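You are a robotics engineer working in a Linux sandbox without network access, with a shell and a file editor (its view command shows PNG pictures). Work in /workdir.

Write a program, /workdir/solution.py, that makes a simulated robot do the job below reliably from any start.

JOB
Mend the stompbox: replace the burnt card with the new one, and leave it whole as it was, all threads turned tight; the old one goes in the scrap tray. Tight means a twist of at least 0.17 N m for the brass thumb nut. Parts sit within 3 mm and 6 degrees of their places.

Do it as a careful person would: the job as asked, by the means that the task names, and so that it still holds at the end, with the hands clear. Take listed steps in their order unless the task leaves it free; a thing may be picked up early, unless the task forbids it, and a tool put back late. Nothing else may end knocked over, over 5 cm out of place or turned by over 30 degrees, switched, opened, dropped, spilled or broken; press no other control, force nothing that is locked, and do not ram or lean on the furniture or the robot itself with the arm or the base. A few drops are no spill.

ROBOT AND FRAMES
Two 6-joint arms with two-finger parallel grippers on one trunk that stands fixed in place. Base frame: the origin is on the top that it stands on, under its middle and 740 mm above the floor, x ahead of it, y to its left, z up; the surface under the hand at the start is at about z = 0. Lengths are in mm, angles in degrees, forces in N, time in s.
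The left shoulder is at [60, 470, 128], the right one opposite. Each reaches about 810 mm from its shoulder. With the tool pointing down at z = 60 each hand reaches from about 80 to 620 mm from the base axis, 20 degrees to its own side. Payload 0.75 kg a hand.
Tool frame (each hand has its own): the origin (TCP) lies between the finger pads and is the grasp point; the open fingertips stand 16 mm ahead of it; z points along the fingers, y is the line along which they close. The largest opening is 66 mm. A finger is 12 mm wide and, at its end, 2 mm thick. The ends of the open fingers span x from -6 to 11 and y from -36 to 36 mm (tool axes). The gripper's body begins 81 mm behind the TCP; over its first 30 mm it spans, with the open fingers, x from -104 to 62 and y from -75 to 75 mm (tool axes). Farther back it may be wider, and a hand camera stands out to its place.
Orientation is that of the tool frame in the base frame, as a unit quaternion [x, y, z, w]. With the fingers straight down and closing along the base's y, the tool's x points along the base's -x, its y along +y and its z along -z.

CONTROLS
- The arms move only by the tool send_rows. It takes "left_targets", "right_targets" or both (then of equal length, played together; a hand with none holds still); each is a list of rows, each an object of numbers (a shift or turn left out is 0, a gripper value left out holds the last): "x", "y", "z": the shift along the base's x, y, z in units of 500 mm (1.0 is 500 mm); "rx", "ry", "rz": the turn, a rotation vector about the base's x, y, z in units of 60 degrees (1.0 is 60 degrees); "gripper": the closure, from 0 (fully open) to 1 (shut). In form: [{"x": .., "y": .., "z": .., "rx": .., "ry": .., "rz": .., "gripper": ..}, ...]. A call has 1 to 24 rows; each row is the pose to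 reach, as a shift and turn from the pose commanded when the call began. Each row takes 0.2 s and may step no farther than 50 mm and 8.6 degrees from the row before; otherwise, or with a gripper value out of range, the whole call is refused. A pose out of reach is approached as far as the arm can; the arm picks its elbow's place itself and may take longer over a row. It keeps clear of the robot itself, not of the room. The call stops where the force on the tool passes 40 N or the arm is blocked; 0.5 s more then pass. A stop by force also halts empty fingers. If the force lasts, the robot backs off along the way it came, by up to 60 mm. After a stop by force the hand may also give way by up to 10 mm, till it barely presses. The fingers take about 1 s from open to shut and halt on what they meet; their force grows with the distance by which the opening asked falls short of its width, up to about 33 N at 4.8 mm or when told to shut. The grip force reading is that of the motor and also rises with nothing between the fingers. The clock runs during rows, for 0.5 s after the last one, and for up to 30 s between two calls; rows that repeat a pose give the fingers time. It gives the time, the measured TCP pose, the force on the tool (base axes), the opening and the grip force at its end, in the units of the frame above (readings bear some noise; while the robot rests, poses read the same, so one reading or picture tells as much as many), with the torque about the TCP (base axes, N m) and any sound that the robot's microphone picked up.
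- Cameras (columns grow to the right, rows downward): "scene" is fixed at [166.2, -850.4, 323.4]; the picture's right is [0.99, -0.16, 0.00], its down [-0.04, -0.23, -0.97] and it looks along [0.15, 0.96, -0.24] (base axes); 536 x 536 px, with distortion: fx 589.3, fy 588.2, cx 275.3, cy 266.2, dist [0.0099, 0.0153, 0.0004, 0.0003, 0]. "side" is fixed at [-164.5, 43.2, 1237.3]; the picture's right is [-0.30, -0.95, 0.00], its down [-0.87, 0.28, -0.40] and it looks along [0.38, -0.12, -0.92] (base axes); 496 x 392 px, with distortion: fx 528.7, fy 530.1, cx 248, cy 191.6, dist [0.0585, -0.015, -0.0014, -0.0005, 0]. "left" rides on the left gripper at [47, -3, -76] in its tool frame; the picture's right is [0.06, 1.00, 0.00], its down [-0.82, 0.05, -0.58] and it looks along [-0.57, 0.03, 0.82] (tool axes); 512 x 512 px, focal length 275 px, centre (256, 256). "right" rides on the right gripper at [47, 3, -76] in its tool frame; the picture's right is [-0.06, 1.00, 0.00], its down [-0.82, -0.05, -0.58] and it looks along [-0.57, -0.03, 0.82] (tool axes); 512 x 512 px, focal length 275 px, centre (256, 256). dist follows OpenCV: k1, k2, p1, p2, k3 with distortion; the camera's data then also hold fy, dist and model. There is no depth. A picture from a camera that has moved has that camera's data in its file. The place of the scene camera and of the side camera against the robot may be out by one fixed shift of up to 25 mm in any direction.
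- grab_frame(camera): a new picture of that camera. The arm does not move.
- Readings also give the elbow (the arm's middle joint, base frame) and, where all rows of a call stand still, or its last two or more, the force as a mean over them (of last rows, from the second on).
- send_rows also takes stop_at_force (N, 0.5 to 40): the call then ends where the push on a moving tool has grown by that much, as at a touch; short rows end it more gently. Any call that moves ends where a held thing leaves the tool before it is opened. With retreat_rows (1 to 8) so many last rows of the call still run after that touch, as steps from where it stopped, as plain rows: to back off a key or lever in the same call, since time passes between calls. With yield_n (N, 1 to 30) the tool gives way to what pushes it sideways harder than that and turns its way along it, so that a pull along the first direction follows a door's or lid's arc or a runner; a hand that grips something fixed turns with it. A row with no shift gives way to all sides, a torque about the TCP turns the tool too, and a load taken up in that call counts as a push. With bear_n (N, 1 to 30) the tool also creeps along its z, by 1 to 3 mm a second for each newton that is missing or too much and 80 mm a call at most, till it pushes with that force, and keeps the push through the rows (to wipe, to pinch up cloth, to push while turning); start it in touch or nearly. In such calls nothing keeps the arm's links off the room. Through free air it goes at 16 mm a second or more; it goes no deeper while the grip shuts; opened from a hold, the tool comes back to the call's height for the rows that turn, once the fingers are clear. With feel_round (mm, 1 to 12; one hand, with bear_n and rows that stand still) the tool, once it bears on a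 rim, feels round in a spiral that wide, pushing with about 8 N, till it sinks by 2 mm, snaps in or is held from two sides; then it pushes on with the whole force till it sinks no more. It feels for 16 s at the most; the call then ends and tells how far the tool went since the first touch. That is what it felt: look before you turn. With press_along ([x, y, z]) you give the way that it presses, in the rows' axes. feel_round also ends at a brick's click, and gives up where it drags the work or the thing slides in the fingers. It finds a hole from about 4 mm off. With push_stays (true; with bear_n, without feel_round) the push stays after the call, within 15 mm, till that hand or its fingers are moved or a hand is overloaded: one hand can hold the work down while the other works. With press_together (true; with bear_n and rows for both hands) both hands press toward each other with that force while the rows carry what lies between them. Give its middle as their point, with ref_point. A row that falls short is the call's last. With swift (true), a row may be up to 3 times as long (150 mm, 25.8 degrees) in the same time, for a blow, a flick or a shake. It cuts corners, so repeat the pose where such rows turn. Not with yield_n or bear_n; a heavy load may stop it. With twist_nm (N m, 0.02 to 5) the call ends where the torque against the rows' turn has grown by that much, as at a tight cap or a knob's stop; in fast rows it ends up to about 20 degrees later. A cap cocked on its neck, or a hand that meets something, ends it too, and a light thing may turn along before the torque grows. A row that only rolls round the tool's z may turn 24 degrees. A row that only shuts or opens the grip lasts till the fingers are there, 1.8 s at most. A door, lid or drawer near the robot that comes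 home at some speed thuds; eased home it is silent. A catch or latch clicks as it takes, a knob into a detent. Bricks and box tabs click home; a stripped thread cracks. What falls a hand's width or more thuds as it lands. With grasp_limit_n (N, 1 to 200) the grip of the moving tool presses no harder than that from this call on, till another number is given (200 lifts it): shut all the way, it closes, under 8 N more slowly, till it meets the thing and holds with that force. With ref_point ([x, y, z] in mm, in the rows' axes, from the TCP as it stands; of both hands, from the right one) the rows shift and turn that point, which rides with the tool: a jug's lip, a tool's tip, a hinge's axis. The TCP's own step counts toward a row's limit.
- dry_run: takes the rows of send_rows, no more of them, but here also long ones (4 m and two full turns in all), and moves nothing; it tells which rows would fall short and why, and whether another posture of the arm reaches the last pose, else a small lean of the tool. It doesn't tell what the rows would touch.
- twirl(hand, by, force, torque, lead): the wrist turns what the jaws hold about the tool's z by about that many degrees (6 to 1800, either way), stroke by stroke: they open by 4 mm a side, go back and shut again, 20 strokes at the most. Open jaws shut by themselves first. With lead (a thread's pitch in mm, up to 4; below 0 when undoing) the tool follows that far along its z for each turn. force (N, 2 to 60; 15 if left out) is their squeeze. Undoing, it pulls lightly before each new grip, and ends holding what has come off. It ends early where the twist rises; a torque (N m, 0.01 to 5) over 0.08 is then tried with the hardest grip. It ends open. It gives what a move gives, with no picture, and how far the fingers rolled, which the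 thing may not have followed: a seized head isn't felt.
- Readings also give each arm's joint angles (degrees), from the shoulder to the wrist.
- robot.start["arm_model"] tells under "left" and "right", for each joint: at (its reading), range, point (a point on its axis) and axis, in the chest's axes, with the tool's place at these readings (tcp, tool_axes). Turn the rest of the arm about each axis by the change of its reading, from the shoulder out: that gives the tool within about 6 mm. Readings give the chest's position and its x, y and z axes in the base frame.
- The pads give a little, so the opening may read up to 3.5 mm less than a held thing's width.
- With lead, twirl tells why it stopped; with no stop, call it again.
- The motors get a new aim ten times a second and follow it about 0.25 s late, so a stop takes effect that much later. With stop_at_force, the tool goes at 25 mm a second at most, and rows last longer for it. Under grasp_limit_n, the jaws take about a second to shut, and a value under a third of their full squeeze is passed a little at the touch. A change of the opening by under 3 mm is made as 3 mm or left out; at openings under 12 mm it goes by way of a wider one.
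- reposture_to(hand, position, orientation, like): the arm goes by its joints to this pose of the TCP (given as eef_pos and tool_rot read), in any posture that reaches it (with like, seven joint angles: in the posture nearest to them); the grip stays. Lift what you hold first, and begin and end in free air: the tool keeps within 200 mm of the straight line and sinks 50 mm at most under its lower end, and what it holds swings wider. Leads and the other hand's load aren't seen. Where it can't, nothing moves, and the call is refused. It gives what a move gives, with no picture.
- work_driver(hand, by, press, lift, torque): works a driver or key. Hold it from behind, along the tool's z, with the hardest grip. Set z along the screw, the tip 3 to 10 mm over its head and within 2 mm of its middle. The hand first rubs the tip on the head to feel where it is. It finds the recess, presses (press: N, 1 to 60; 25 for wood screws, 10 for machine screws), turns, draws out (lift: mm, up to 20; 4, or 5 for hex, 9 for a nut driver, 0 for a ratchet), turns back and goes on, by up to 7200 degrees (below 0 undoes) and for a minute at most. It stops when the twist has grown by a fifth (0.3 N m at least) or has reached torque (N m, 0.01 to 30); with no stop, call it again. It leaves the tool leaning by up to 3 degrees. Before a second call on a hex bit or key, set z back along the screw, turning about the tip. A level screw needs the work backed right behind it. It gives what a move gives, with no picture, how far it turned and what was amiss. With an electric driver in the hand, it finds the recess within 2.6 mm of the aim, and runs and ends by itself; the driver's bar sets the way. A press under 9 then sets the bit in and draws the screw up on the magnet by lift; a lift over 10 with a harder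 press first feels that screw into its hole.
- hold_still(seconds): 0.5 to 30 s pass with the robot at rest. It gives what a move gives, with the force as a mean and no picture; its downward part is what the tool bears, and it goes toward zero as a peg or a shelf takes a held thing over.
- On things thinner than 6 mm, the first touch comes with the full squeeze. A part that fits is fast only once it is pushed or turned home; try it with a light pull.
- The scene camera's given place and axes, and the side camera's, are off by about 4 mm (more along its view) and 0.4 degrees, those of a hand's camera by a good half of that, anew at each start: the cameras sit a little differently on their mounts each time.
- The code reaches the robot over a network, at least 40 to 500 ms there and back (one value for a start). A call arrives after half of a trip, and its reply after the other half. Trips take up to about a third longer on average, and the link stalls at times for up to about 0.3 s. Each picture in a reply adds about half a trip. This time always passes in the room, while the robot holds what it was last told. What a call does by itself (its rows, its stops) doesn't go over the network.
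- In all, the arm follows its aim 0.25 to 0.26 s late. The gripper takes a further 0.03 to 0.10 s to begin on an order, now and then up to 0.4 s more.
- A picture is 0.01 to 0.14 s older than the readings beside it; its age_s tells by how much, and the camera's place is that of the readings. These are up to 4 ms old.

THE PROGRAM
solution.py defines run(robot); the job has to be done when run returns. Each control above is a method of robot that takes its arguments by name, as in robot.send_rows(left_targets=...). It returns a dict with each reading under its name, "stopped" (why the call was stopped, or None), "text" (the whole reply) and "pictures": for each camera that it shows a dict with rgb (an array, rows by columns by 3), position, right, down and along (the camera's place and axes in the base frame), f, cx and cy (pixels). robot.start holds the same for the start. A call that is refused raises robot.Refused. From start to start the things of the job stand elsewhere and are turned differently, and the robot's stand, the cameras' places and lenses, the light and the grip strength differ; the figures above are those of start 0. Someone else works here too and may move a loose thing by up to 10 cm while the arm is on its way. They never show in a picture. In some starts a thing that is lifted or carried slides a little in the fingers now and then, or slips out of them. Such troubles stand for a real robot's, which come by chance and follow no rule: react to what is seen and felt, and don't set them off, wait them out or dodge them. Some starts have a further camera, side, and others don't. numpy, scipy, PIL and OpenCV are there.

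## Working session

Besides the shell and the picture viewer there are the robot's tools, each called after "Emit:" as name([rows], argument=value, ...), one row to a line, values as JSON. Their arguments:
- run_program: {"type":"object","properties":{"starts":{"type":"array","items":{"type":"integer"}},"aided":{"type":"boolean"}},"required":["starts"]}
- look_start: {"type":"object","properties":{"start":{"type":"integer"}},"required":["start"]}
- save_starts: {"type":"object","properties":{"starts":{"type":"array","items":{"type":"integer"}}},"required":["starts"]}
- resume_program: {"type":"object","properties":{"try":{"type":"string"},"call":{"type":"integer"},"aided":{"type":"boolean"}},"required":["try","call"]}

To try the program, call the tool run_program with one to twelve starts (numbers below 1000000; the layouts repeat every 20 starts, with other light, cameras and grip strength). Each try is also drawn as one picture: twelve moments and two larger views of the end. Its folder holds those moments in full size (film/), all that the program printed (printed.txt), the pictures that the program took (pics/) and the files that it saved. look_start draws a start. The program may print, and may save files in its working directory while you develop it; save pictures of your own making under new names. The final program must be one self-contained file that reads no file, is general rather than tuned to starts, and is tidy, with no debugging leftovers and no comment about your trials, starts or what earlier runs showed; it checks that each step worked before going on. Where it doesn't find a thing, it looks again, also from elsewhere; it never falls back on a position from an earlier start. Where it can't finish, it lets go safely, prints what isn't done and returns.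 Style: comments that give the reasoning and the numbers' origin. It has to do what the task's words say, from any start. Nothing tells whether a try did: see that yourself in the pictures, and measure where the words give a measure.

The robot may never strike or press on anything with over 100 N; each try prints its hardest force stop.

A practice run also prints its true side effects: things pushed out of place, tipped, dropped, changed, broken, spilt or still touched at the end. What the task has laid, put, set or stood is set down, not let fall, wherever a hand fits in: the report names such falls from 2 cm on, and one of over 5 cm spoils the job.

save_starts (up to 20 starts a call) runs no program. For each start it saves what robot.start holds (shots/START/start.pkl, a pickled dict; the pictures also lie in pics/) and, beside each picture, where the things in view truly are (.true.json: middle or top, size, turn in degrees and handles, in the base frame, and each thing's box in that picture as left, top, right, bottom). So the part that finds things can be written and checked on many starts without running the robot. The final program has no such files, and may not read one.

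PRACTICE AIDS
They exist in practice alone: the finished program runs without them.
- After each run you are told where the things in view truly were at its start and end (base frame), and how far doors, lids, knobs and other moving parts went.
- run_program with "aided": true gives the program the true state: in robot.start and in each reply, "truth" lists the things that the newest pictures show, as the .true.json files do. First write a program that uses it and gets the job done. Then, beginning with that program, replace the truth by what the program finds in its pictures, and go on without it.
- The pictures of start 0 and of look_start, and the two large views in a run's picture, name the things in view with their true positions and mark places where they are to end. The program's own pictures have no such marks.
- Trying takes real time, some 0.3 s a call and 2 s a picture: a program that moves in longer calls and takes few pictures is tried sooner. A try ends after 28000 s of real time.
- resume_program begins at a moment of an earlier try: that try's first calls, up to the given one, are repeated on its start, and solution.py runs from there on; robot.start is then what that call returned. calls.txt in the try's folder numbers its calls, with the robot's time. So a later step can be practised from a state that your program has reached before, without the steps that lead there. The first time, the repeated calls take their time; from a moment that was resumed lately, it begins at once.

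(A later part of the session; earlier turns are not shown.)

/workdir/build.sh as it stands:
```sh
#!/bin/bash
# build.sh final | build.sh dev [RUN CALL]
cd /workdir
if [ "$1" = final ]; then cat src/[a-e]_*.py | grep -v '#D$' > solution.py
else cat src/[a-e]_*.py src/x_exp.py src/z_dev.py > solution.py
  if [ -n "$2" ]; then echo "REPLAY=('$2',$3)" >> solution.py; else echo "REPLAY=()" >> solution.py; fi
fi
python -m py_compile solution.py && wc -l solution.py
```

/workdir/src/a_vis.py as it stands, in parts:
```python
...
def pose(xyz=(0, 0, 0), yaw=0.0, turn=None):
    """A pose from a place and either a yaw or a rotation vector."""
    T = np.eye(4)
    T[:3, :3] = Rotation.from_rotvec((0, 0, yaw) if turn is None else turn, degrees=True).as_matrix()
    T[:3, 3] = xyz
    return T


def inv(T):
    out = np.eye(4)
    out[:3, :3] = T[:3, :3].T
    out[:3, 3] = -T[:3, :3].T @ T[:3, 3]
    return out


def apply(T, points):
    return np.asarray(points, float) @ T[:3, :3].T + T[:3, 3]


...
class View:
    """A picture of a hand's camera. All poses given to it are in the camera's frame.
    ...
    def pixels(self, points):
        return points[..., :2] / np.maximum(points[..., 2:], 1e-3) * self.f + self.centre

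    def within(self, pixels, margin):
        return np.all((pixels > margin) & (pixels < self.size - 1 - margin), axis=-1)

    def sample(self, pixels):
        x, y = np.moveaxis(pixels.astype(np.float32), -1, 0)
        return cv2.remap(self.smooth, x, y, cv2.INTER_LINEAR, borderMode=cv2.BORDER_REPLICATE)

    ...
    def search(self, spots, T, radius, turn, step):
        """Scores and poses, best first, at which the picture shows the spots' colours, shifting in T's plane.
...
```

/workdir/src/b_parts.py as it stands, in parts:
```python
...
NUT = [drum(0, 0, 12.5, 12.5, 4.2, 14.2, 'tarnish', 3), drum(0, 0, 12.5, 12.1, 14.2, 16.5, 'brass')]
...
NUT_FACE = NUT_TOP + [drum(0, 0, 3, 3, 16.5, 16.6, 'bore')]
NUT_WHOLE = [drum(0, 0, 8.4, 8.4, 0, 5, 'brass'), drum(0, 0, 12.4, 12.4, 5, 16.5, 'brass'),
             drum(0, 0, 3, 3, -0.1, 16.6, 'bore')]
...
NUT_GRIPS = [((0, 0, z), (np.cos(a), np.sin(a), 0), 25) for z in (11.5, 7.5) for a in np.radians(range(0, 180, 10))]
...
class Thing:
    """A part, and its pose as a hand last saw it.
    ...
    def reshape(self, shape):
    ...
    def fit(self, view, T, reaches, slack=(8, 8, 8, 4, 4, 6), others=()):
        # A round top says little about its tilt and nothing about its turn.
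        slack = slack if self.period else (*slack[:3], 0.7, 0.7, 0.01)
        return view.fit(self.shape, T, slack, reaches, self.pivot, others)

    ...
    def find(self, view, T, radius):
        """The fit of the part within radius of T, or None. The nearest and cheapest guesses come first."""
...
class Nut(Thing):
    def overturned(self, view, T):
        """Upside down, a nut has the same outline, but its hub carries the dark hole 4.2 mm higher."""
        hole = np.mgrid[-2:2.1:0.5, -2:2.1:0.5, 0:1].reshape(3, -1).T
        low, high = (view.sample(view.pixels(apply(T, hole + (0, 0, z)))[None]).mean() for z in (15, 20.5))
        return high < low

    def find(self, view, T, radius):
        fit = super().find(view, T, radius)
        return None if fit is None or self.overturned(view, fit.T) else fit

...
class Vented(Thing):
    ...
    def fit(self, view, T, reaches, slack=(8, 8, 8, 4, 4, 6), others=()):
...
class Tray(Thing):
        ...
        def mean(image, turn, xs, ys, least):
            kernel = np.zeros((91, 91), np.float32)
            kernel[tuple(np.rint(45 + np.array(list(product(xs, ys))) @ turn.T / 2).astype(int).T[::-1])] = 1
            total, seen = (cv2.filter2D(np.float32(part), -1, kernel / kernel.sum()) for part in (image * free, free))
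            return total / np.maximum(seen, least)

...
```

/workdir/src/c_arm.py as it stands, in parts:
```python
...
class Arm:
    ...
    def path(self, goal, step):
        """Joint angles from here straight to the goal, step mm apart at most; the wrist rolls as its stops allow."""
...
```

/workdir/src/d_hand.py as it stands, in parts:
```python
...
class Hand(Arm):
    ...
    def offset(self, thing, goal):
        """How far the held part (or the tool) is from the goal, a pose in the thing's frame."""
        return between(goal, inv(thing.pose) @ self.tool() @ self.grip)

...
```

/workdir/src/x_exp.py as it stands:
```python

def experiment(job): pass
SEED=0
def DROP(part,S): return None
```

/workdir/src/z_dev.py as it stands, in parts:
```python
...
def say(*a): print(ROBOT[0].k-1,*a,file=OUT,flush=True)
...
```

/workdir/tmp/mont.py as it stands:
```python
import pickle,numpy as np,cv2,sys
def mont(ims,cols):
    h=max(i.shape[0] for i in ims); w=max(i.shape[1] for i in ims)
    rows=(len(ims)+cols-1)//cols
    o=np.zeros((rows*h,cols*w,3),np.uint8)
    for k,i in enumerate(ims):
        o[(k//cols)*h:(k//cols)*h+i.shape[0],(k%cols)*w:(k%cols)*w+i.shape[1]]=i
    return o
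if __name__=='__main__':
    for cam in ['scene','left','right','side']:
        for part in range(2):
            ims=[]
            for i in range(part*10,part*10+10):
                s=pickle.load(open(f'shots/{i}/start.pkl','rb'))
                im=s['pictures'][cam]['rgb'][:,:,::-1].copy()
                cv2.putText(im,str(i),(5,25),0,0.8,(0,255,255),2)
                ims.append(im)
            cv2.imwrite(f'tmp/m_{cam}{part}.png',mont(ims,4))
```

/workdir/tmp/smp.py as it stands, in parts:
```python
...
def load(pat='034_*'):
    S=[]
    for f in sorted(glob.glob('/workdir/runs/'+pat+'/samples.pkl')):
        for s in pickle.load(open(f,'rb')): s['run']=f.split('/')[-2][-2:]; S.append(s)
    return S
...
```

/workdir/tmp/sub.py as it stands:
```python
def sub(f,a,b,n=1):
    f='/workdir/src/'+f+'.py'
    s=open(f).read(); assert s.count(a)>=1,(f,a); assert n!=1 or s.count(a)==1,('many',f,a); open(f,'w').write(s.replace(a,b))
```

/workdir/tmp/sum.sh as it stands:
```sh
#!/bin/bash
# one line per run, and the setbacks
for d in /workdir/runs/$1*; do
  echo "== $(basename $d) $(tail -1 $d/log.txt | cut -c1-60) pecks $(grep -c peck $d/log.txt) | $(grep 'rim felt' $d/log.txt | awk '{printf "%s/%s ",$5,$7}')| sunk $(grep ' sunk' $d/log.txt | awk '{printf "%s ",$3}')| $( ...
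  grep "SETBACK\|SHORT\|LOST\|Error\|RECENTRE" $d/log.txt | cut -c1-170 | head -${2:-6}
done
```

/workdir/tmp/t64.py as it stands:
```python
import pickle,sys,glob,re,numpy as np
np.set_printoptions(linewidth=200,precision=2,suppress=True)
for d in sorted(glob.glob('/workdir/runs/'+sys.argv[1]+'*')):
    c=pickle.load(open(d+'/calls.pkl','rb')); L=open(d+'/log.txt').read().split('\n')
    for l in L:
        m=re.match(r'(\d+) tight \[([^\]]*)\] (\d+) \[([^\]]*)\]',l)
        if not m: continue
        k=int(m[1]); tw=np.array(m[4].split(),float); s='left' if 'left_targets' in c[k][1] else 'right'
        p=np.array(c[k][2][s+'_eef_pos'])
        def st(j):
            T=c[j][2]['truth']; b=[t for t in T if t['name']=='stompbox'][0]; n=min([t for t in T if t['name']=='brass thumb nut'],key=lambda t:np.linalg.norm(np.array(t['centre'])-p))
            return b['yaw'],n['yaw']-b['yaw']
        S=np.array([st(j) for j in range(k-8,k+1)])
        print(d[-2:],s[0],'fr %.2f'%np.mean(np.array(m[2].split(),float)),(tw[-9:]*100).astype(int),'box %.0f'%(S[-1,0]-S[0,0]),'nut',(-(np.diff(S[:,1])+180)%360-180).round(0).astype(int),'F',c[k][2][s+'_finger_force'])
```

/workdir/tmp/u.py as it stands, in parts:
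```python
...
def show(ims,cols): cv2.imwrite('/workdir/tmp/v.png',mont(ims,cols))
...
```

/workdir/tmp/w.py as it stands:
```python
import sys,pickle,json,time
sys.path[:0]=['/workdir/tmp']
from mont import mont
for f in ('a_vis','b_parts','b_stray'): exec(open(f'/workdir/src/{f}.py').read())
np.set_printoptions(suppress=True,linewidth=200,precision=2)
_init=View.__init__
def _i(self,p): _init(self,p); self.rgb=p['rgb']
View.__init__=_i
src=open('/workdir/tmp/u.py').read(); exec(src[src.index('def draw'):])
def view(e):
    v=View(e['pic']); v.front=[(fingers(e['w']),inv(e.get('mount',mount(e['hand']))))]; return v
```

```bash
cd /workdir; tmp/sum.sh 045 8 | grep -v "SHORT" | cut -c1-150; python tmp/t64.py 045 | cut -c1-100 | awk '{print $1,$2,$4,$11,$12,$13,$14}' | tr '\n' ';'; n=$(grep -n "met something" runs/045_start102/log.txt | cut -d: -f1); sed -n "$((n-22)),$((n+8))p" runs/045_start102/log.txt | cut -c1-200
```

```text
== 045_start100 547 ===== end cpu 22 t=921 pecks 3 | 0.7/7 -0.1/12 11.8/10 11.8/10 | sunk 6.3 12.1 4.2 4.2 | The stompbox is mended.
== 045_start101 571 ===== end cpu 23 t=1008 pecks 4 | 7.3/7 -0.3/12 10.3/10 9.9/10 | sunk 6.7 12.3 3.7 4.4 | The stompbox is mended.
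196   #22 LOST TRACK stompbox 0.38 137
== 045_start102 685 ===== end cpu 63 t=1274 pecks 5 | 6.9/7 0.6/12 10.7/10 10.6/10 | sunk 6.5 11.4 4.0 4.2 | The stompbox is mended.
62 SETBACK the thumb nut slipped out of the fingers
356 SETBACK the thumb nut can't be made out where it was
409 SETBACK the left hand met something on its way
== 045_start103 585 ===== end cpu 23 t=972 pecks 7 | 5.9/7 13.5/12 8.9/10 10.3/10 | sunk 5.5 12.9 4.2 4.3 | The stompbox is mended.
== 045_start112 572 ===== end cpu 24 t=1216 pecks 5 | 6.8/7 0.2/12 11.1/10 10.9/10 | sunk 6.3 11.8 4.3 4.5 | The stompbox is mended.
== 045_start113 565 ===== end cpu 23 t=1038 pecks 5 | 6.1/7 0.4/12 10.2/10 10.9/10 | sunk 5.4 11.6 4.4 4.3 | The stompbox is mended.
== 045_start121 632 ===== end cpu 36 t=1121 pecks 2 | 0.8/7 0.3/12 9.6/10 9.5/10 | sunk 6.2 11.7 4.2 4.3 | The stompbox is mended.
470 SETBACK the thumb nut slipped out of the fingers
== 045_start133 675 ===== end cpu 25 t=1272 pecks 20 | 6.0/7 -0.1/12 4.4/10 10.7/10 | sunk 5.8 12.1 2.8 4.2 | The stompbox is mended.
== 045_start96 552 ===== end cpu 23 t=962 pecks 4 | 6.6/7 0.4/12 12.7/10 10.7/10 | sunk 6.3 11.6 4.2 4.1 | The stompbox is mended.
364 RECENTRE [3.5 0.5]
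== 045_start97 705 ===== end cpu 47 t=1226 pecks 26 | 6.5/7 0.4/12 12.9/10 10.7/10 | sunk 6.7 11.6 4.7 4.0 | The stompbox is mended.
160 SETBACK the cover slipped out of the fingers
575   #65 LOST TRACK stompbox 0.16 63
== 045_start98 560 ===== end cpu 39 t=1186 pecks 5 | 1.1/7 0.1/12 10.7/10 11.4/10 | sunk 5.9 11.9 4.3 4.3 | The stompbox is mended.
270   #38 LOST TRACK cover 0.01 8
270 SETBACK the cover was lost from sight
== 045_start99 648 ===== end cpu 34 t=1230 pecks 4 | 6.6/7 0.3/12 10.2/10 9.7/10 | sunk 6.5 11.7 4.0 3.9 | The stompbox is mended.
113 SETBACK the thumb nut slipped out of the fingers
144 RECENTRE [-9.4  3.9]
147   #21 LOST TRACK stompbox 0.13 62
00 r 0.07 22 27 27 31];00 r 0.08 22 26 27 34];01 l 0.09 24 28 27 36];01 r 0.11 22 28 24 38];02 l 0.11 16 26 27 32];02 r 0.13 23 24 33 35];03 l 0.10 21 25 28 31];03 l 0.07 18 22 27 32];12 l 0.08 27 28 27] box;12 r 0.10 8 28 33 37];13 l 0.13 13 21 35] box;13 r 0.10 22 27 27 28];21 l 0.08 24 31 38] box;21 r 0.10 18 21 28 36];33 l 0.12 17 25 27 31];33 r 0.11 19 25 27 31];96 l 0.11 21 26 28 28];96 r 0.12 23 22 31 36];97 l 0.12 28 27 21 36];97 r 0.10 18 28 24 28];98 l 0.07 22 21 32 28];98 r 0.11 18 22 24 40];99 l 0.08 23 25 28 27];99 r 0.09 19 31 26 31];365 any grip cost 243 25 tilt 50 against 130 squeeze 0
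368   #56 follow 0.33 [-12.29  11.68   0.  ]
368    exact False
377 hold thumb nut 23.0
379   #57 held thumb nut 0.00 0 moved [-0.01  0.02  0.01  0.    0.   -0.  ] at [-1.59 -0.58  3.96] sd [1.38 1.5  0.07 0.7  0.7  0.01]
379 park tilt 130.23057450853443 45 left 85.23056176774874
379 free place thumb nut [170. 140.] -27 worth 855 in box [-150.02  -22.1 ]
379 carry [(0, 44), (np.int64(6), 44), (np.int64(6), 56), (np.int64(21), 56), (np.int64(21), 44), (np.int64(22), 44), (np.int64(22), 56), (np.int64(27), 56), (np.int64(27), 68), (np.int64(33), 68), (n
392   #58 held thumb nut 0.28 8 moved [-5.26  5.02  5.85  0.01  0.05 -0.02] at [-6.84  4.42  9.81] sd [1.05 1.69 0.25 0.7  0.7  0.01]
394    lower [ 0.2 -0.3 -0.3] behind 5.8
395    lower [ 0.2 -0.2 -0.7] behind 5.8
396    lower [ 0.   0.5 -0.2] behind 5.8
397    lower [-0.2  0.2 -0.3] behind 5.8
398    lower [ 0.1 -0.2  0.6] behind 5.8
399    lower [ 0.3 -0.3 -0.2] behind 5.8
400    lower [ 0.5  0.3 -0.2] behind 5.8
401    lower [ 0.4 -0.6  0.5] behind 5.8
402    lower [ 0.2 -1.5  2. ] behind 5.8
403    lower [ 0.7 -2.   4.3] behind 5.8
404    lower [ 0.5 -2.   6.6] behind 5.8
407 SHORT None {'left hand out of reach, approached as far as the arm can': "row 1 (row 1: the arm would meet the robot's body; short by 5.0 mm and 0.0 degrees)"}
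408 settled  [167.4 133.9  16.4] f [-0.9, -3.4, -1.3] tq 0.06 w 39.2 0.1 q6 -38.7 lag -0.04  
409 SETBACK the left hand met something on its way
414   #59 coarse thumb nut 0.46 [185.15 144.87  23.35] tilt 64
418   #61 NOT FOUND stompbox 30 None
420   #62 close thumb nut 0.49 [186.54 144.07  18.25] tilt 86 False
420   stray at [179.13 140.46  17.73] tilt 86 room 64 reach 350
420   truth  [162.5  145.78 112.09] f [-0.2, 3.8, -1.9] tq 0.05 w 65.9 0.0 q6 72.4 lag -0.08  brass thu 189,146,13/111/90 brass thu 181,-145,9/136/0
420 any grip cost 37 25 tilt 47 against 40 squeeze 0
424   #63 follow 0.36 [14.05  6.56  0.  ]
424    exact False
```

```bash
cd /workdir && awk '$1>=60 && $1<=112' runs/045_start102/log.txt | cut -c1-210 | grep -v "lower \[\|carry"; awk '$1>=354 && $1<=366' runs/045_start102/log.txt | cut -c1-230; echo; echo == 133; grep -B7 -A22 "rim felt at 4.4" runs/045_start133/log.txt | cut -c1-140; echo == 97; grep "peck\|rim felt\|held thumb\|stud" runs/045_start97/log.txt | cut -c1-130 | tail -36
```

```text
60 SHORT stopped in row 4 (left hand): the held thing left the tool; the commanded pose is now the measured one {}
61 settled  [213.  102.   87.6] f [-1.8, 3.4, -1.5] tq 0.00 w 0.0 25.3 q6 148.5 lag -0.08  
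62 SETBACK the thumb nut slipped out of the fingers
66   #8 coarse thumb nut 0.51 [176.58  81.36  10.64] tilt 9
68   #9 l saw spares board 0.90 137 at [299.05 244.26   8.64] -51.0 moved [-8.14 -1.31 -0.78  0.23] lean [0.44 1.2 ] spare 150
68   #9 l saw new card 0.68 187 at [299.9  244.28  10.83] -51.0 moved [-7.63 -0.63  1.4   0.24] lean [1.15 1.16] spare 150
70   #10 l saw stompbox 0.79 384 at [195.92  -7.17   0.18] -90.9 moved [-4.41  5.38 -0.89  0.36] lean [1.29 1.25] spare 192
72   #11 close thumb nut 0.47 [174.45  83.37   4.27] tilt 12 ([np.float64(0.725), np.float64(0.5526315789473685), np.float64(0.7631578947368421)], [np.False_, np.False_, np.True_])
72   stray at [174.82  83.15  -4.03] tilt 0 room 3 reach 403
72   truth  [154.02  80.66 100.46] f [2.1, -2.1, -0.8] tq 0.05 w 65.9 0.1 q6 76.6 lag -0.01  brass thu 177,84,9/147/180 brass thu 219,-65,55/-94/0
72 any grip cost 49 25 tilt 10 against 10 squeeze 0
75   #12 follow 0.40 [-0.37 -0.16  0.  ]
75    exact False
85 hold thumb nut 24.1
87   #13 held thumb nut 0.97 31 moved [2.19 1.15 0.6  0.   0.01 0.  ] at [ 1.2   0.11 23.63] sd [0.26 0.19 0.25 0.7  0.7  0.01]
87 park tilt 10.418835925385892 50 left 2.8648046700903287e-08
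87 free place thumb nut [170. 130.] 0 worth 847 in box [-137.32  -26.15]
96   #14 held thumb nut 0.97 30 moved [-0.   -0.02 -0.    0.    0.    0.  ] at [ 1.2   0.09 23.63] sd [0.26 0.16 0.07 0.7  0.7  0.01]
109   #15 l saw thumb nut 0.96 68 at [172.28 127.25  -4.79] 0.1 moved [-0.64 -0.56 -0.72 -0.  ] lean [0.17 1.27] spare 275
109 ===== take off the first nut t=227
109 grip right 0.0 cost 0
354   #49 l saw stompbox 0.99 348 at [189.57 -10.55   0.97] -90.9 moved [ 0.12 -0.05  0.14 -0.05] lean [0.28 1.14] spare 124
354    align [ 0.98  0.67  0.01 -0.06 -0.15 -0.02]
354    stud 1.0 20 [-0.21 -0.85]
356   #50 NOT FOUND thumb nut 45 None
356 SETBACK the thumb nut can't be made out where it was
358   #51 NOT FOUND stompbox 30 None
358   #51 coarse thumb nut 0.46 [169.   128.5   19.44] tilt 17
362   #53 NOT FOUND stompbox 30 None
364   #54 close thumb nut 0.48 [170.44 129.04   8.48] tilt 15 ([np.float64(0.631578947368421), np.float64(0.7631578947368421), np.float64(0.75)], [np.False_, np.True_, np.True_])
364   stray at [170.97 128.94  20.75] tilt 0 room 51 reach 359
364   truth  [144.44 130.32 109.04] f [-0.7, 4.2, -2.0] tq 0.02 w 65.9 0.1 q6 75.6 lag 0.14  brass thu 175,130,9/147/180 brass thu 181,-145,9/136/0
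365   #55 NOT FOUND thumb nut 30 (array([170.6 , 129.09,  18.64]), array([161.86, -78.72,   0.  ]))
365 any grip cost 243 25 tilt 50 against 130 squeeze 0

== 133
383    lower [0.2 0.1 0.9] behind 5.3
384    lower [-2.   0.8  0. ] behind 5.3
385    lower [-0.6 -0.5  0.9] behind 5.3
386    lower [-1.6 -1.2  0. ] behind 5.3
387    lower [-1.1 -1.7  1.5] behind 5.3
388    lower [-1.1 -1.6  3.9] behind 5.3
389    lower [-1.1 -1.6  6.4] behind 5.3
389    rim felt at 4.4 of 10 [ 0.02  1.84  4.38 -0.04 -0.34 -0.25]
395    peck [0. 0.] [ 0.64 -1.53  9.9   0.08 -0.37 -0.14]
401    peck [0. 0.] [ 0.75 -1.04 10.2  -0.07 -0.44 -0.25]
407    peck [0.  0.2] [ 1.19 -0.85 10.1  -0.04 -0.33 -0.25]
413    peck [-0.2  0.2] [ 0.49 -0.52 10.2  -0.07 -0.45 -0.11]
419    peck [-0.2  0.4] [ 0.16 -0.18 10.2  -0.1  -0.56 -0.  ]
425    peck [-0.6  0.6] [ 0.01 -0.05 10.2  -0.02 -0.69 -0.15]
428    peck [-0.6  0.6] [-0.14  2.94 14.09  0.19 -0.74 -0.01]
433    peck [-0.6  0.6] [-0.41  2.98 14.09  0.25 -0.52 -0.01]
436    peck [-0.6  0.6] [-0.68  2.4  14.2  -0.03 -0.68  0.21]
442    peck [-0.8  0.4] [-1.36  1.88 14.09  0.18 -0.39  0.11]
448    peck [-0.8  0.4] [-0.74  1.05 14.3   0.12 -0.62  0.21]
454    peck [-1.  -0.4] [-0.38  0.24 13.2   0.09 -0.73  0.21]
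458    peck [-1.  -0.6] [-3.32 -1.57 14.3   0.03 -0.13  0.12]
461    peck [-1.  -0.6] [ 0.21 -1.46 14.   -0.02 -0.71  0.1 ]
464    peck [1.  0.8] [ 0.07 -0.37 10.09  0.2   0.07  0.23]
465    lower [0.  0.1 2.5] behind 5.2
466    lower [0.  0.1 5. ] behind 5.2
467    lower [0.  0.1 7.4] behind 5.2
467 sunk 2.8 off axis [ 2.25 -0.11 -5.23 -0.25  0.07 -0.  ]
474    wind 3.7
478    stroke  [351.1  87.3  77.5] f [-1.3, 2.7, 0.5] tq -0.13 w 23.2 33.1 q6 -149.4 lag -0.56  stompbox 349,23,29/-63/0 brass thu 353,88,61
480    wind 2.8
== 97
301    rim felt at 6.5 of 7 [ 1.97 -1.99  6.46 -0.45 -0.57  0.02]
304    peck [0. 0.] [ 1.07 -1.65  6.47 -0.27 -0.39  0.03]
310    peck [0. 0.] [ 1.   -1.06  5.67 -0.27 -0.38 -0.12]
316    peck [0.  0.2] [-0.45  0.21  6.57 -0.27 -0.39  0.14]
321    peck [0.6 0.2] [ 0.07 -0.05  6.47 -0.19 -0.24  0.04]
325    peck [0.8 0.6] [ 1.59  0.25  6.56 -0.22 -0.48 -0.12]
330    peck [-0.6 -1. ] [-0.57 -0.19  6.47 -0.21 -0.25  0.25]
336    peck [0.2 1.2] [ 0.43 -0.16  6.67 -0.37 -0.42 -0.23]
340    peck [0.2 1.2] [ 0.05  1.77  6.46 -0.33 -0.52  0.02]
345    peck [-0.6 -1.2] [-0.52  0.24  6.57 -0.2  -0.25  0.14]
351    peck [-0.6 -1.2] [ 0.87 -1.25  6.47 -0.38 -0.43  0.13]
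354    peck [-0.6 -1.2] [-1.19 -0.86  6.47 -0.2  -0.25 -0.11]
358    peck [0.6 1. ] [ 0.55 -0.29  6.77 -0.27 -0.39  0.14]
363    peck [0.6 1. ] [ 0.51  0.59  6.57 -0.26 -0.38 -0.12]
366    peck [-1.4  0.8] [-0.68  1.77  6.56 -0.23 -0.49  0.14]
370    peck [-1.6  0.4] [-0.79  0.63  6.77 -0.38 -0.43  0.13]
376    peck [-0.2 -1.4] [-0.18 -0.82  5.77 -0.27 -0.39 -0.12]
379    peck [-1.8  0.2] [-2.54  0.06  7.06 -0.35 -0.54  0.02]
383    peck [-1.6  0.4] [-2.9  -0.59  5.79 -0.27 -0.03 -0.22]
386    peck [-1.6  0.4] [-2.41  0.6   7.17 -0.2  -0.24 -0.11]
392    peck [1.4 1.4] [ 1.63  0.44  7.17 -0.25 -0.37 -0.22]
398    peck [-0.4 -2. ] [ 1.15 -0.61  2.15 -0.02 -0.43  0.15]
443    rim felt at 0.4 of 12 [ 1.72 -1.12  0.45 -0.32 -0.38  0.12]
450    stud 1.0 18 [-0.49 -1.06]
460   #62 held thumb nut 0.97 37 moved [ 0.28  0.15  0.   -0.01  0.01 -0.  ] at [-0.82 -0.03 19.79] sd [0.17 0.19 0.07 0.7  0.69 0
470   #63 held thumb nut 0.97 37 moved [-0.89 -0.01 -0.    0.   -0.03  0.  ] at [-1.71 -0.04 19.79] sd [0.16 0.17 0.07 0.7  0.69 0
478    rim felt at 12.9 of 10 [ 5.35  1.78 12.89 -0.56 -0.55  0.02]
484    peck [0. 0.] [ 0.42 -0.76  6.7  -0.11 -0.08  0.14]
577    stud 1.0 21 [0.04 0.49]
587   #70 held thumb nut 1.00 38 moved [-0.55 -0.36  0.    0.01  0.01 -0.  ] at [ 1.2   0.04 19.59] sd [0.18 0.18 0.07 0.7  0.69 0
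598   #71 held thumb nut 1.00 38 moved [ 0.   -0.01 -0.    0.    0.02  0.  ] at [ 1.2   0.02 19.59] sd [0.19 0.19 0.07 0.7  0.69 0
607    rim felt at 10.7 of 10 [-4.2  -0.84 10.66  0.57  0.19 -0.13]
612    peck [0. 0.] [-1.59  0.51 10.21  0.41  0.13 -0.09]
618    peck [0. 0.] [ 0.52  1.46 10.01  0.56  0.17  0.02]
621    peck [0. 0.] [ 0.49  0.36 10.21  0.45  0.22  0.02]
627    peck [-0.2 -0.4] [0.2  0.92 6.11 0.56 0.17 0.02]
```

```bash
cd /workdir && awk '$1>=105 && $1<=175' runs/045_start99/log.txt | cut -c1-220 | grep -v "lower \["
```

```text
106    stroke  [288.3 -90.   76. ] f [1.5, 0.1, 3.4] tq 0.05 w 23.6 32.7 q6 -150.4 lag -0.28  
107    wind -1.1
109    stroke  [286.  -91.1  74. ] f [-3.4, -5.2, 0.3] tq 0.11 w 23.6 32.7 q6 -149.6 lag -0.63  
110 hold thumb nut 23.6
111 SHORT stopped in row 7 (right hand): the held thing left the tool; the commanded pose is now the measured one {}
112 settled  [285.7 -91.   86.1] f [3.2, 4.8, 0.5] tq -0.04 w 0.0 23.4 q6 -149.6 lag -0.04  
113 SETBACK the thumb nut slipped out of the fingers
118   #13 r saw stompbox 0.97 294 at [267.95 -27.99  -0.36] -105.0 moved [ 1.24 -0.72 -0.37 -0.32] lean [-0.76 -0.11] spare 86
118 tray score 0.98
118   #13 r saw scrap tray 0.00 0 at [ 285.93 -206.14    0.  ] 88.0 moved [-2. -4.  0.  0.] lean [-0.61 -0.11] spare 86
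118   #13 coarse thumb nut 0.50 [286.34 -90.37  60.45] tilt 4
120   #14 r saw stompbox 0.89 286 at [267.28 -28.48  -0.77] -105.1 moved [ 0.8   0.04 -0.53 -0.11] lean [-0.61 -0.11] spare 134
122   #15 r saw stompbox 0.95 502 at [269.34 -27.13  -0.3 ] -105.0 moved [-1.42  1.49  0.28  0.14] lean [-0.61 -0.27] spare 97
122 tray score 1.00
122   #15 r saw scrap tray 0.00 0 at [ 285.93 -206.14   -0.  ] 88.0 moved [0. 0. 0. 0.] lean [-0.54  0.02] spare 97
124   #16 r saw stompbox 0.94 565 at [267.69 -27.88  -0.72] -105.1 moved [ 0.45 -1.01 -0.3  -0.09] lean [-0.54  0.02] spare 122
124 tray score 0.83
124   #16 r saw scrap tray 0.00 0 at [ 284.   -204.07    0.  ] 92.0 moved [ 2.  2. -0.  4.] lean [-0.57 -0.14] spare 122
124   #16 close thumb nut 0.44 [286.98 -89.74  58.83] tilt 12 ([np.float64(1.0), np.float64(0.9032258064516129), np.float64(0.9736842105263158)], [np.False_, np.False_, np.False_])
124   stray at [286.63 -90.    50.53] tilt 0 room -32 reach 442
124   truth  [262.31 -89.29 151.72] f [1.1, 2.0, 1.7] tq 0.08 w 66.1 0.0 q6 61.8 lag 0.11  brass thu 373,83,9/130/0 brass thu 287,-90,61/133/0
124 grip right 0.0 cost 0
126   #17 r saw stompbox 0.92 550 at [268.2  -27.43  -0.23] -105.2 moved [-0.15  0.19  0.34 -0.07] lean [-0.57 -0.14] spare 119
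128   #18 r saw stompbox 0.91 521 at [268.77 -27.47  -0.2 ] -105.2 moved [ 0.16  0.13  0.02 -0.04] lean [-0.71 -0.31] spare 126
128    align [ 1.5   0.43 -2.43  0.12  0.1  -0.36]
133   #19 r saw stompbox 0.90 459 at [268.74 -27.53  -0.19] -105.2 moved [0.01 0.   0.03 0.  ] lean [-0.71 -0.28] spare 134
133    align [ 0.88 -0.62 -0.87  0.11 -0.19 -0.12]
140   #20 r saw stompbox 0.86 412 at [268.99 -27.88  -0.39] -105.2 moved [ 0.1   0.32 -0.09 -0.  ] lean [-0.75 -0.18] spare 141
140    align [-0.09 -0.22 -0.59 -0.04  0.1  -0.2 ]
141    wind 0.2
143 SHORT stopped in row 6 (right hand): the held thing left the tool; the commanded pose is now the measured one {}
144 settled  [276.2 -86.   72.4] f [-2.1, -2.6, -1.9] tq 0.08 w 0.0 25.7 q6 49.0 lag -0.04  
144    stroke  [276.2 -86.   72.4] f [-2.1, -2.6, -1.9] tq 0.08 w 0.0 25.7 q6 49.0 lag -0.04  
144 RECENTRE [-9.4  3.9]
147   #21 LOST TRACK stompbox 0.13 62
147   #21 r saw stompbox 0.64 258 at [274.14 -34.74  -0.41] -100.1 moved [5.21 6.72 0.05 5.05] lean [-0.79 -0.14] spare 141
147    align [10.53 -4.79  0.4   0.01 -0.37  5.08]
152   #22 r saw stompbox 0.82 393 at [271.51 -34.49  -0.2 ] -100.1 moved [ 0.15 -2.24  0.15  0.01] lean [-0.58 -0.02] spare 140
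152    align [-1.09  0.45  0.4   0.17 -0.36 -0.09]
156   #23 r saw stompbox 0.82 393 at [271.64 -34.27  -0.13] -100.1 moved [-0.23  0.18  0.03  0.04] lean [-0.52 -0.  ] spare 141
156    align [ 0.18  0.65  0.04  0.05 -0.22 -0.11]
157    wind -0.0
159    stroke  [295.  -95.8  72.3] f [-0.6, -3.5, -0.2] tq 0.10 w 23.9 33.2 q6 -149.1 lag -0.55  
160    wind 0.4
162    stroke  [295.1 -95.2  73. ] f [-1.2, -2.5, 0.5] tq 0.11 w 23.9 32.8 q6 -150.1 lag -0.45  
163    wind 0.2
165    stroke  [295.7 -95.2  73. ] f [-2.4, -3.0, -0.2] tq 0.10 w 23.9 32.7 q6 -150.3 lag -0.17  
166    wind -0.0
168    stroke  [296.5 -95.1  73.3] f [2.0, 2.2, 0.4] tq 0.05 w 23.6 32.5 q6 -150.0 lag -0.19  
169    wind -0.4
171    stroke  [295.9 -95.3  73.4] f [-0.3, -2.1, -0.3] tq 0.11 w 23.9 32.6 q6 -149.9 lag -0.31  
172    wind -0.6
174    stroke  [295.6 -95.5  73.5] f [-1.0, -1.7, -0.2] tq 0.07 w 23.9 33.2 q6 -149.7 lag -0.56  
175    wind -1.2
```

```bash
cd /workdir/tmp && cat > nd.py <<'E'
# collect views of level nuts that stand free, with truth
from w import *
import glob,os
out=[]
for d in sorted(glob.glob('/workdir/runs/0[34]*')):
    if not os.path.exists(d+'/log.pkl'): continue
    try: L=pickle.load(open(d+'/log.pkl','rb'))
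    except Exception: continue
    for k,e in enumerate(L):
        if not e.get('truth') or 'mount' not in e: continue
        nuts=[t for t in e['truth'] if t['name']=='brass thumb nut' and 'centre' in t]
        cands=[(n,T) for n,T,sh,_,pr in e['fits'] if n=='thumb nut' and e['w']>30]+[(n,T) for n,T in e.get('stray',[]) if n=='thumb nut']
        cam=e['tool']@e['mount']
        for t in nuts:
            if min(t['tilt'],180-t['tilt'])>4 or e['w']<30: continue
            c=apply(inv(cam),np.array(t['centre'],float))
            if c[2]<40 or norm(c)>260: continue
            over=t['tilt']>90
            near=[T for n,T in cands if norm(apply(T,(0,0,8))-c)<25]
            if not over and not near: continue
            v=View(e['pic']); px=v.pixels(c)
            if not v.within(px,20): continue
            out.append(dict(run=os.path.basename(d),k=k,over=over,e={x:e[x] for x in('pic','w','mount','hand','tool')},c=c,centre=t['centre'],T=near[0] if near else None))
ov=[o for o in out if o['over']]; up=[o for o in out if not o['over']]
print(len(ov),len(up)); print(sorted({o['run'] for o in ov}))
rng=np.random.default_rng(0); up=[up[i] for i in rng.permutation(len(up))[:260]]
pickle.dump(ov+up,open('nd.pkl','wb'))
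E
python nd.py
```

```text
52 776
['037_start26', '038_start27', '045_start102']
```

```bash
cd /workdir/tmp && cat > nd2.py <<'E'
from w import *
D=pickle.load(open('nd.pkl','rb'))
ims=[]
ov=[o for o in D if o['over']]; up=[o for o in D if not o['over']]
for o in ov[:52:2]+[o for o in ov if '102' in o['run']][:14]+up[:20]:
    v=view(o['e']); c=apply(o['T'],(0,0,9)) if o['T'] is not None else o['c']; px=v.pixels(c); r=int(24*v.f/c[2]*1.0)
    im=cv2.getRectSubPix(v.rgb[...,::-1].copy(),(2*r,2*r),tuple(map(float,px)))
    im=cv2.resize(im,(128,128),interpolation=cv2.INTER_CUBIC); cv2.putText(im,'%s %d'%(o['run'][9:],o['k']),(2,11),0,0.38,(0,255,255) if o['over'] else (0,255,0),1); ims.append(im)
show(ims,10)
E
python nd2.py
```

```text
(no output)
```

View /workdir/tmp/v.png

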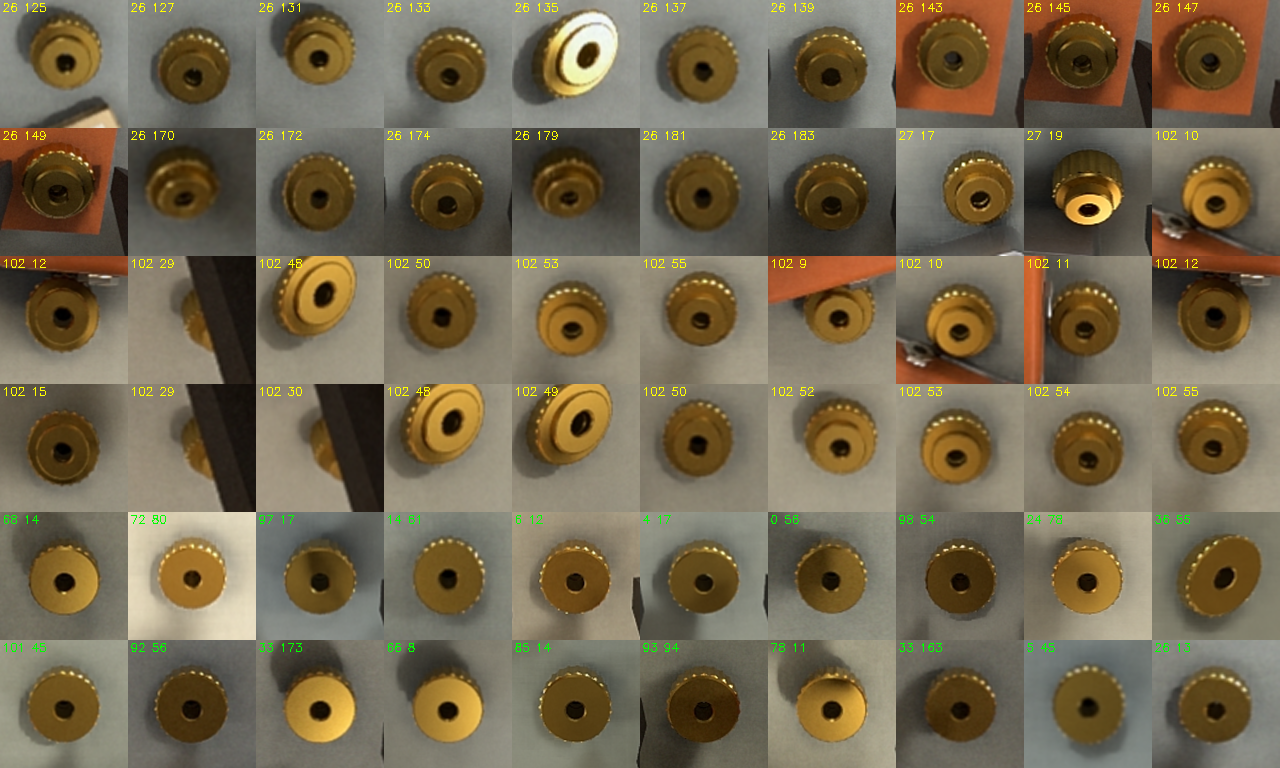

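```bash
cd /workdir/tmp && cat > nd3.py <<'E'
from w import *
D=pickle.load(open('nd.pkl','rb'))
nut=Nut('thumb nut', NUT, dict(brass=30, table=30), period=0, whole=NUT_WHOLE, grips=NUT_GRIPS)
R=[]
for o in D:
    v=view(o['e']); cam=o['e']['tool']@o['e']['mount']
    level=inv(cam)@pose(np.array(o['centre'],float)-(0,0,8.5+4*o['over']))
    if o['T'] is not None:
        W=cam@o['T']; level=inv(cam)@pose(apply(W,(0,0,10.3))-(0,0,10.3))
    a=Thing.find(nut,v,level,30)
    fits=[v.fit(NUT_FACE, start, (8, 8, 8, 0.7, 0.7, 0.01), (8, 5, 3, 2), nut.pivot, ()) for _, start in [(0, level), *v.search(nut.spots, level, 12, 0, 1.5)[:1]]]
    b=max(fits,key=lambda f:f.share*f.count)
    R.append((a and a.T, b.T if b.share>0.55 else None))
pickle.dump(R,open('nd3.pkl','wb'))
E
python nd3.py; cat > nd4.py <<'E'
from w import *
D=pickle.load(open('nd.pkl','rb')); R=pickle.load(open('nd3.pkl','rb'))
nut=Nut('thumb nut', NUT, dict(brass=30, table=30), period=0, whole=NUT_WHOLE, grips=NUT_GRIPS)
def ring(v,T,r0,r1,step,q,d):
    angle,radius=np.meshgrid(np.radians(range(0,360,15)),np.arange(r0,r1+.01,step),indexing='ij')
    P=np.dstack([radius*np.cos(angle),radius*np.sin(angle),16.5+0*radius])
    L=np.log(v.sample(v.pixels(apply(T,P))).mean(axis=2)+12)
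    if d==0: m=np.ptp(L,axis=1)
    else: m=np.abs(np.diff(L,d,axis=1)).max(axis=1)
    return np.percentile(m,q)
V=[view(o['e']) for o in D]
for j in (0,1):
    I=[i for i in range(len(D)) if R[i][j] is not None]; ov=np.array([D[i]['over'] for i in I])
    old=np.array([nut.overturned(V[i],R[i][j]) for i in I]); print('fit',j,'n',ov.sum(),(~ov).sum(),'old: missed',(ov&~old).sum(),'false',(~ov&old).sum())
    for r0,r1,step in ((5.5,9.5,1),(5,10,1),(5.5,10,1.5),(6,9,1)):
      for d in (0,1,2):
        for q in (50,65):
            s=np.array([ring(V[i],R[i][j],r0,r1,step,q,d) for i in I])
            print(r0,r1,step,'d',d,'q',q,'over',np.sort(s[ov])[:4].round(3),'up',np.sort(s[~ov])[-4:].round(3),'ratio %.2f'%(np.sort(s[ov])[1]/np.sort(s[~ov])[-2]))
E
python nd4.py
```

```text
fit 0 n 34 253 old: missed 3 false 0
5.5 9.5 1 d 0 q 50 over [0.07 0.09 0.1  0.1 ] up [0.1 0.1 0.1 0.1] ratio 0.95
5.5 9.5 1 d 0 q 65 over [0.1  0.12 0.13 0.14] up [0.12 0.12 0.14 0.14] ratio 0.90
5.5 9.5 1 d 1 q 50 over [0.05 0.07 0.07 0.08] up [0.06 0.06 0.07 0.07] ratio 1.12
5.5 9.5 1 d 1 q 65 over [0.1  0.1  0.12 0.12] up [0.07 0.07 0.08 0.09] ratio 1.21
5.5 9.5 1 d 2 q 50 over [0.07 0.09 0.09 0.09] up [0.07 0.07 0.08 0.09] ratio 1.06
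5.5 9.5 1 d 2 q 65 over [0.11 0.11 0.11 0.14] up [0.09 0.09 0.09 0.12] ratio 1.20
5 10 1 d 0 q 50 over [0.12 0.13 0.14 0.14] up [0.11 0.11 0.11 0.12] ratio 1.19
5 10 1 d 0 q 65 over [0.15 0.16 0.17 0.18] up [0.14 0.15 0.15 0.16] ratio 1.07
5 10 1 d 1 q 50 over [0.1  0.1  0.11 0.12] up [0.06 0.06 0.06 0.08] ratio 1.68
5 10 1 d 1 q 65 over [0.12 0.13 0.14 0.14] up [0.07 0.07 0.08 0.09] ratio 1.70
5 10 1 d 2 q 50 over [0.1  0.11 0.12 0.14] up [0.08 0.08 0.09 0.1 ] ratio 1.18
5 10 1 d 2 q 65 over [0.14 0.14 0.17 0.18] up [0.09 0.09 0.1  0.12] ratio 1.42
5.5 10 1.5 d 0 q 50 over [0.11 0.11 0.12 0.12] up [0.1  0.1  0.1  0.11] ratio 1.09
5.5 10 1.5 d 0 q 65 over [0.13 0.15 0.15 0.15] up [0.13 0.13 0.13 0.17] ratio 1.10
5.5 10 1.5 d 1 q 50 over [0.09 0.1  0.11 0.11] up [0.06 0.07 0.07 0.07] ratio 1.50
5.5 10 1.5 d 1 q 65 over [0.12 0.12 0.13 0.14] up [0.08 0.08 0.09 0.1 ] ratio 1.34
5.5 10 1.5 d 2 q 50 over [0.11 0.11 0.11 0.12] up [0.07 0.08 0.08 0.08] ratio 1.46
5.5 10 1.5 d 2 q 65 over [0.15 0.16 0.16 0.17] up [0.09 0.1  0.1  0.11] ratio 1.62
6 9 1 d 0 q 50 over [0.05 0.05 0.08 0.08] up [0.08 0.08 0.08 0.08] ratio 0.66
6 9 1 d 0 q 65 over [0.07 0.08 0.09 0.1 ] up [0.1  0.1  0.11 0.11] ratio 0.72
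6 9 1 d 1 q 50 over [0.05 0.05 0.05 0.06] up [0.05 0.05 0.05 0.07] ratio 0.90
6 9 1 d 1 q 65 over [0.05 0.08 0.08 0.09] up [0.06 0.06 0.06 0.09] ratio 1.24
6 9 1 d 2 q 50 over [0.05 0.06 0.06 0.06] up [0.06 0.06 0.07 0.1 ] ratio 0.87
6 9 1 d 2 q 65 over [0.08 0.08 0.11 0.11] up [0.08 0.09 0.09 0.11] ratio 0.93
fit 1 n 34 253 old: missed 10 false 0
5.5 9.5 1 d 0 q 50 over [0.08 0.09 0.09 0.1 ] up [0.1 0.1 0.1 0.1] ratio 0.88
5.5 9.5 1 d 0 q 65 over [0.1  0.11 0.11 0.15] up [0.12 0.13 0.13 0.16] ratio 0.81
5.5 9.5 1 d 1 q 50 over [0.07 0.07 0.08 0.08] up [0.06 0.06 0.06 0.07] ratio 1.17
5.5 9.5 1 d 1 q 65 over [0.09 0.1  0.1  0.11] up [0.07 0.08 0.08 0.09] ratio 1.20
5.5 9.5 1 d 2 q 50 over [0.07 0.08 0.1  0.11] up [0.07 0.08 0.09 0.1 ] ratio 0.88
5.5 9.5 1 d 2 q 65 over [0.08 0.11 0.12 0.13] up [0.08 0.09 0.1  0.13] ratio 1.16
5 10 1 d 0 q 50 over [0.12 0.13 0.15 0.15] up [0.11 0.12 0.12 0.12] ratio 1.07
5 10 1 d 0 q 65 over [0.17 0.18 0.18 0.19] up [0.17 0.17 0.17 0.19] ratio 1.07
5 10 1 d 1 q 50 over [0.1  0.1  0.12 0.12] up [0.06 0.06 0.07 0.08] ratio 1.37
5 10 1 d 1 q 65 over [0.11 0.14 0.15 0.16] up [0.07 0.08 0.09 0.12] ratio 1.57
5 10 1 d 2 q 50 over [0.11 0.11 0.14 0.15] up [0.09 0.09 0.09 0.1 ] ratio 1.29
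5 10 1 d 2 q 65 over [0.11 0.16 0.17 0.17] up [0.1  0.1  0.12 0.12] ratio 1.38
5.5 10 1.5 d 0 q 50 over [0.1  0.11 0.11 0.14] up [0.1  0.11 0.11 0.12] ratio 0.93
5.5 10 1.5 d 0 q 65 over [0.15 0.15 0.17 0.17] up [0.14 0.14 0.15 0.16] ratio 0.99
5.5 10 1.5 d 1 q 50 over [0.08 0.08 0.1  0.12] up [0.07 0.07 0.07 0.09] ratio 1.13
5.5 10 1.5 d 1 q 65 over [0.13 0.14 0.15 0.15] up [0.08 0.08 0.09 0.1 ] ratio 1.50
5.5 10 1.5 d 2 q 50 over [0.09 0.11 0.11 0.11] up [0.07 0.07 0.07 0.09] ratio 1.48
5.5 10 1.5 d 2 q 65 over [0.15 0.16 0.2  0.21] up [0.09 0.09 0.1  0.1 ] ratio 1.57
6 9 1 d 0 q 50 over [0.06 0.06 0.06 0.08] up [0.08 0.08 0.08 0.09] ratio 0.74
6 9 1 d 0 q 65 over [0.06 0.08 0.09 0.11] up [0.1  0.1  0.12 0.12] ratio 0.65
6 9 1 d 1 q 50 over [0.04 0.05 0.05 0.06] up [0.05 0.05 0.06 0.07] ratio 0.83
6 9 1 d 1 q 65 over [0.05 0.06 0.07 0.09] up [0.06 0.06 0.07 0.09] ratio 0.97
6 9 1 d 2 q 50 over [0.04 0.05 0.06 0.06] up [0.07 0.07 0.07 0.09] ratio 0.73
6 9 1 d 2 q 65 over [0.06 0.07 0.08 0.09] up [0.08 0.08 0.09 0.1 ] ratio 0.76
```

```bash
cd /workdir/tmp && sed -i 's/\[:260\]\]/[:600]]/' nd.py && python nd.py && python nd3.py && cat > nd4.py <<'E'
from w import *
D=pickle.load(open('nd.pkl','rb')); R=pickle.load(open('nd3.pkl','rb'))
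nut=Nut('thumb nut', NUT, dict(brass=30, table=30), period=0, whole=NUT_WHOLE, grips=NUT_GRIPS)
angle,radius=np.meshgrid(np.radians(range(0,360,5)),np.arange(4,11.01,.5),indexing='ij')
P=np.dstack([radius*np.cos(angle),radius*np.sin(angle),16.5+0*radius])
S={0:[],1:[]}
for o,r in zip(D,R):
    v=view(o['e'])
    for j in (0,1):
        if r[j] is not None: S[j].append((o['over'],nut.overturned(v,r[j]),np.log(v.sample(v.pixels(apply(r[j],P))).mean(axis=2)+12),o['run'],o['k']))
pickle.dump(S,open('nd4.pkl','wb'))
E
python nd4.py; cat > nd5.py <<'E'
import pickle,numpy as np,itertools
S=pickle.load(open('nd4.pkl','rb')); A=S[0]+S[1]
ov=np.array([a[0] for a in A]); old=np.array([a[1] for a in A]); L=np.array([a[2] for a in A])
print(ov.sum(),(~ov).sum(),'old missed',(ov&~old).sum(),'false',(~ov&old).sum())
res=[]
for (r0,r1),st,sec,d,q in itertools.product(((5,10),(5,10.5),(4.5,10),(5.5,10),(4.5,10.5)),(1,2,3),(1,3,6),(1,2),(35,50,65,'mean')):
    X=L[:,:,int((r0-4)*2):int((r1-4)*2)+1]
    X=X.reshape(len(X),72//sec,sec,-1).mean(axis=2)
    for _ in range(d): X=X[:,:,st:]-X[:,:,:-st]
    m=np.abs(X).max(axis=2); s=m.mean(1) if q=='mean' else np.percentile(m,q,axis=1)
    o,u=np.sort(s[ov]),np.sort(s[~ov])
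    res.append((o[1]/u[-3],(r0,r1,st,sec,d,q),o[:5].round(3),u[-5:].round(3),np.median(u).round(3),np.median(o).round(3)))
for r in sorted(res,key=lambda r:-r[0])[:14]: print('%.2f'%r[0],*r[1:])
E
python nd5.py
```

```text
52 776
['037_start26', '038_start27', '045_start102']
68 1160 old missed 13 false 0
1.74 (5.5, 10, 2, 6, 2, 65) [0.131 0.143 0.145 0.149 0.15 ] [0.081 0.082 0.082 0.089 0.089] 0.02 0.3
1.69 (5.5, 10, 3, 6, 2, 'mean') [0.136 0.151 0.157 0.159 0.159] [0.089 0.089 0.089 0.094 0.098] 0.022 0.298
1.59 (5.5, 10, 2, 6, 1, 50) [0.089 0.09  0.092 0.1   0.101] [0.057 0.057 0.057 0.067 0.068] 0.019 0.196
1.57 (5.5, 10, 2, 3, 1, 65) [0.122 0.122 0.132 0.133 0.134] [0.077 0.078 0.078 0.082 0.087] 0.026 0.258
1.57 (5.5, 10, 3, 3, 2, 65) [0.182 0.188 0.19  0.192 0.2  ] [0.096 0.12  0.12  0.123 0.123] 0.03 0.364
1.56 (5, 10.5, 3, 6, 2, 65) [0.191 0.191 0.216 0.221 0.234] [0.119 0.122 0.122 0.188 0.191] 0.028 0.431
1.54 (5.5, 10, 3, 3, 1, 65) [0.143 0.151 0.154 0.156 0.156] [0.09  0.098 0.098 0.111 0.118] 0.032 0.287
1.52 (5, 10.5, 3, 3, 2, 50) [0.162 0.174 0.177 0.181 0.207] [0.113 0.114 0.114 0.118 0.158] 0.029 0.369
1.50 (5.5, 10, 3, 6, 2, 65) [0.159 0.16  0.161 0.176 0.19 ] [0.082 0.106 0.106 0.107 0.107] 0.023 0.362
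1.50 (5.5, 10, 3, 6, 1, 50) [0.094 0.1   0.102 0.105 0.106] [0.064 0.067 0.067 0.077 0.085] 0.023 0.223
1.48 (5.5, 10, 2, 6, 2, 'mean') [0.116 0.117 0.124 0.125 0.128] [0.077 0.078 0.079 0.079 0.092] 0.019 0.266
1.48 (5.5, 10, 3, 3, 2, 'mean') [0.149 0.162 0.17  0.17  0.173] [0.102 0.11  0.11  0.111 0.111] 0.028 0.312
1.46 (5.5, 10, 1, 3, 1, 65) [0.073 0.076 0.076 0.08  0.084] [0.051 0.052 0.052 0.057 0.059] 0.015 0.166
1.45 (5, 10.5, 3, 3, 2, 65) [0.195 0.2   0.245 0.252 0.26 ] [0.132 0.138 0.138 0.174 0.223] 0.034 0.44
```

```bash
cd /workdir && PYTHONPATH=tmp python - <<'E'
from sub import sub
sub('b_parts','''        """Upside down, a nut has the same outline, but its hub carries the dark hole 4.2 mm higher."""
        hole = np.mgrid[-2:2.1:0.5, -2:2.1:0.5, 0:1].reshape(3, -1).T
        low, high = (view.sample(view.pixels(apply(T, hole + (0, 0, z)))[None]).mean() for z in (15, 20.5))
        return high < low
''','''        """Upside down, a nut has the same outline, but its hub draws a ring on the top, which is otherwise plain.

        Along a radius the log brightness then kinks by about 0.3, against 0.02. A shadow's edge does that too,
        but in only a few of the twelve sectors.
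        """
        radius, angle = np.meshgrid(np.arange(5.5, 10.1, 0.5), np.radians(range(0, 360, 5)))
        top = np.dstack([radius * np.cos(angle), radius * np.sin(angle), np.full_like(radius, 16.5)])
        light = np.log(view.sample(view.pixels(apply(T, top))).mean(axis=2) + 12).reshape(12, 6, -1).mean(axis=1)
        kinks = np.abs(light[:, 4:] - 2 * light[:, 2:-2] + light[:, :-4]).max(axis=1)
        return np.percentile(kinks, 65) > 0.11
''')
sub('d_hand','''        # The first touch gives the rim's height as the readings have it. A nut sinks too little to tell whether it
        # is in, so it is put 5 mm off: across the arm's plane, as a push makes the tool creep along that plane.
''','''        # The first touch gives the rim's height as the readings have it. A nut sinks only 4 mm, too little to go by
        # alone, so it is aimed 5 mm off: across the arm's plane, as a push makes the tool creep along that plane.
''')
sub('d_hand','''        felt = self.offset(thing, seat)[2]
        say('   rim felt''','''        *off, felt = self.offset(thing, seat)[:3]
        say('   rim felt''')
sub('d_hand','''        if touched and self.part.period and felt < rim / 2:
''','''        if touched and (felt < rim / 2 if self.part.period else felt < rim - 2 and norm(off) < 3):
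''')
E
cd tmp && cat > nd6.py <<'E'
from w import *
D=pickle.load(open('nd.pkl','rb')); R=pickle.load(open('nd3.pkl','rb'))
nut=Nut('thumb nut', NUT, dict(brass=30, table=30), period=0, whole=NUT_WHOLE, grips=NUT_GRIPS)
bad=0;n=0
for o,r in zip(D,R):
    v=view(o['e'])
    for T in r:
        if T is not None: n+=1; bad+=nut.overturned(v,T)!=o['over']
print(n,bad)
E
python nd6.py; cd .. && ./build.sh dev
```

```text
1228 0
1916 solution.py
```

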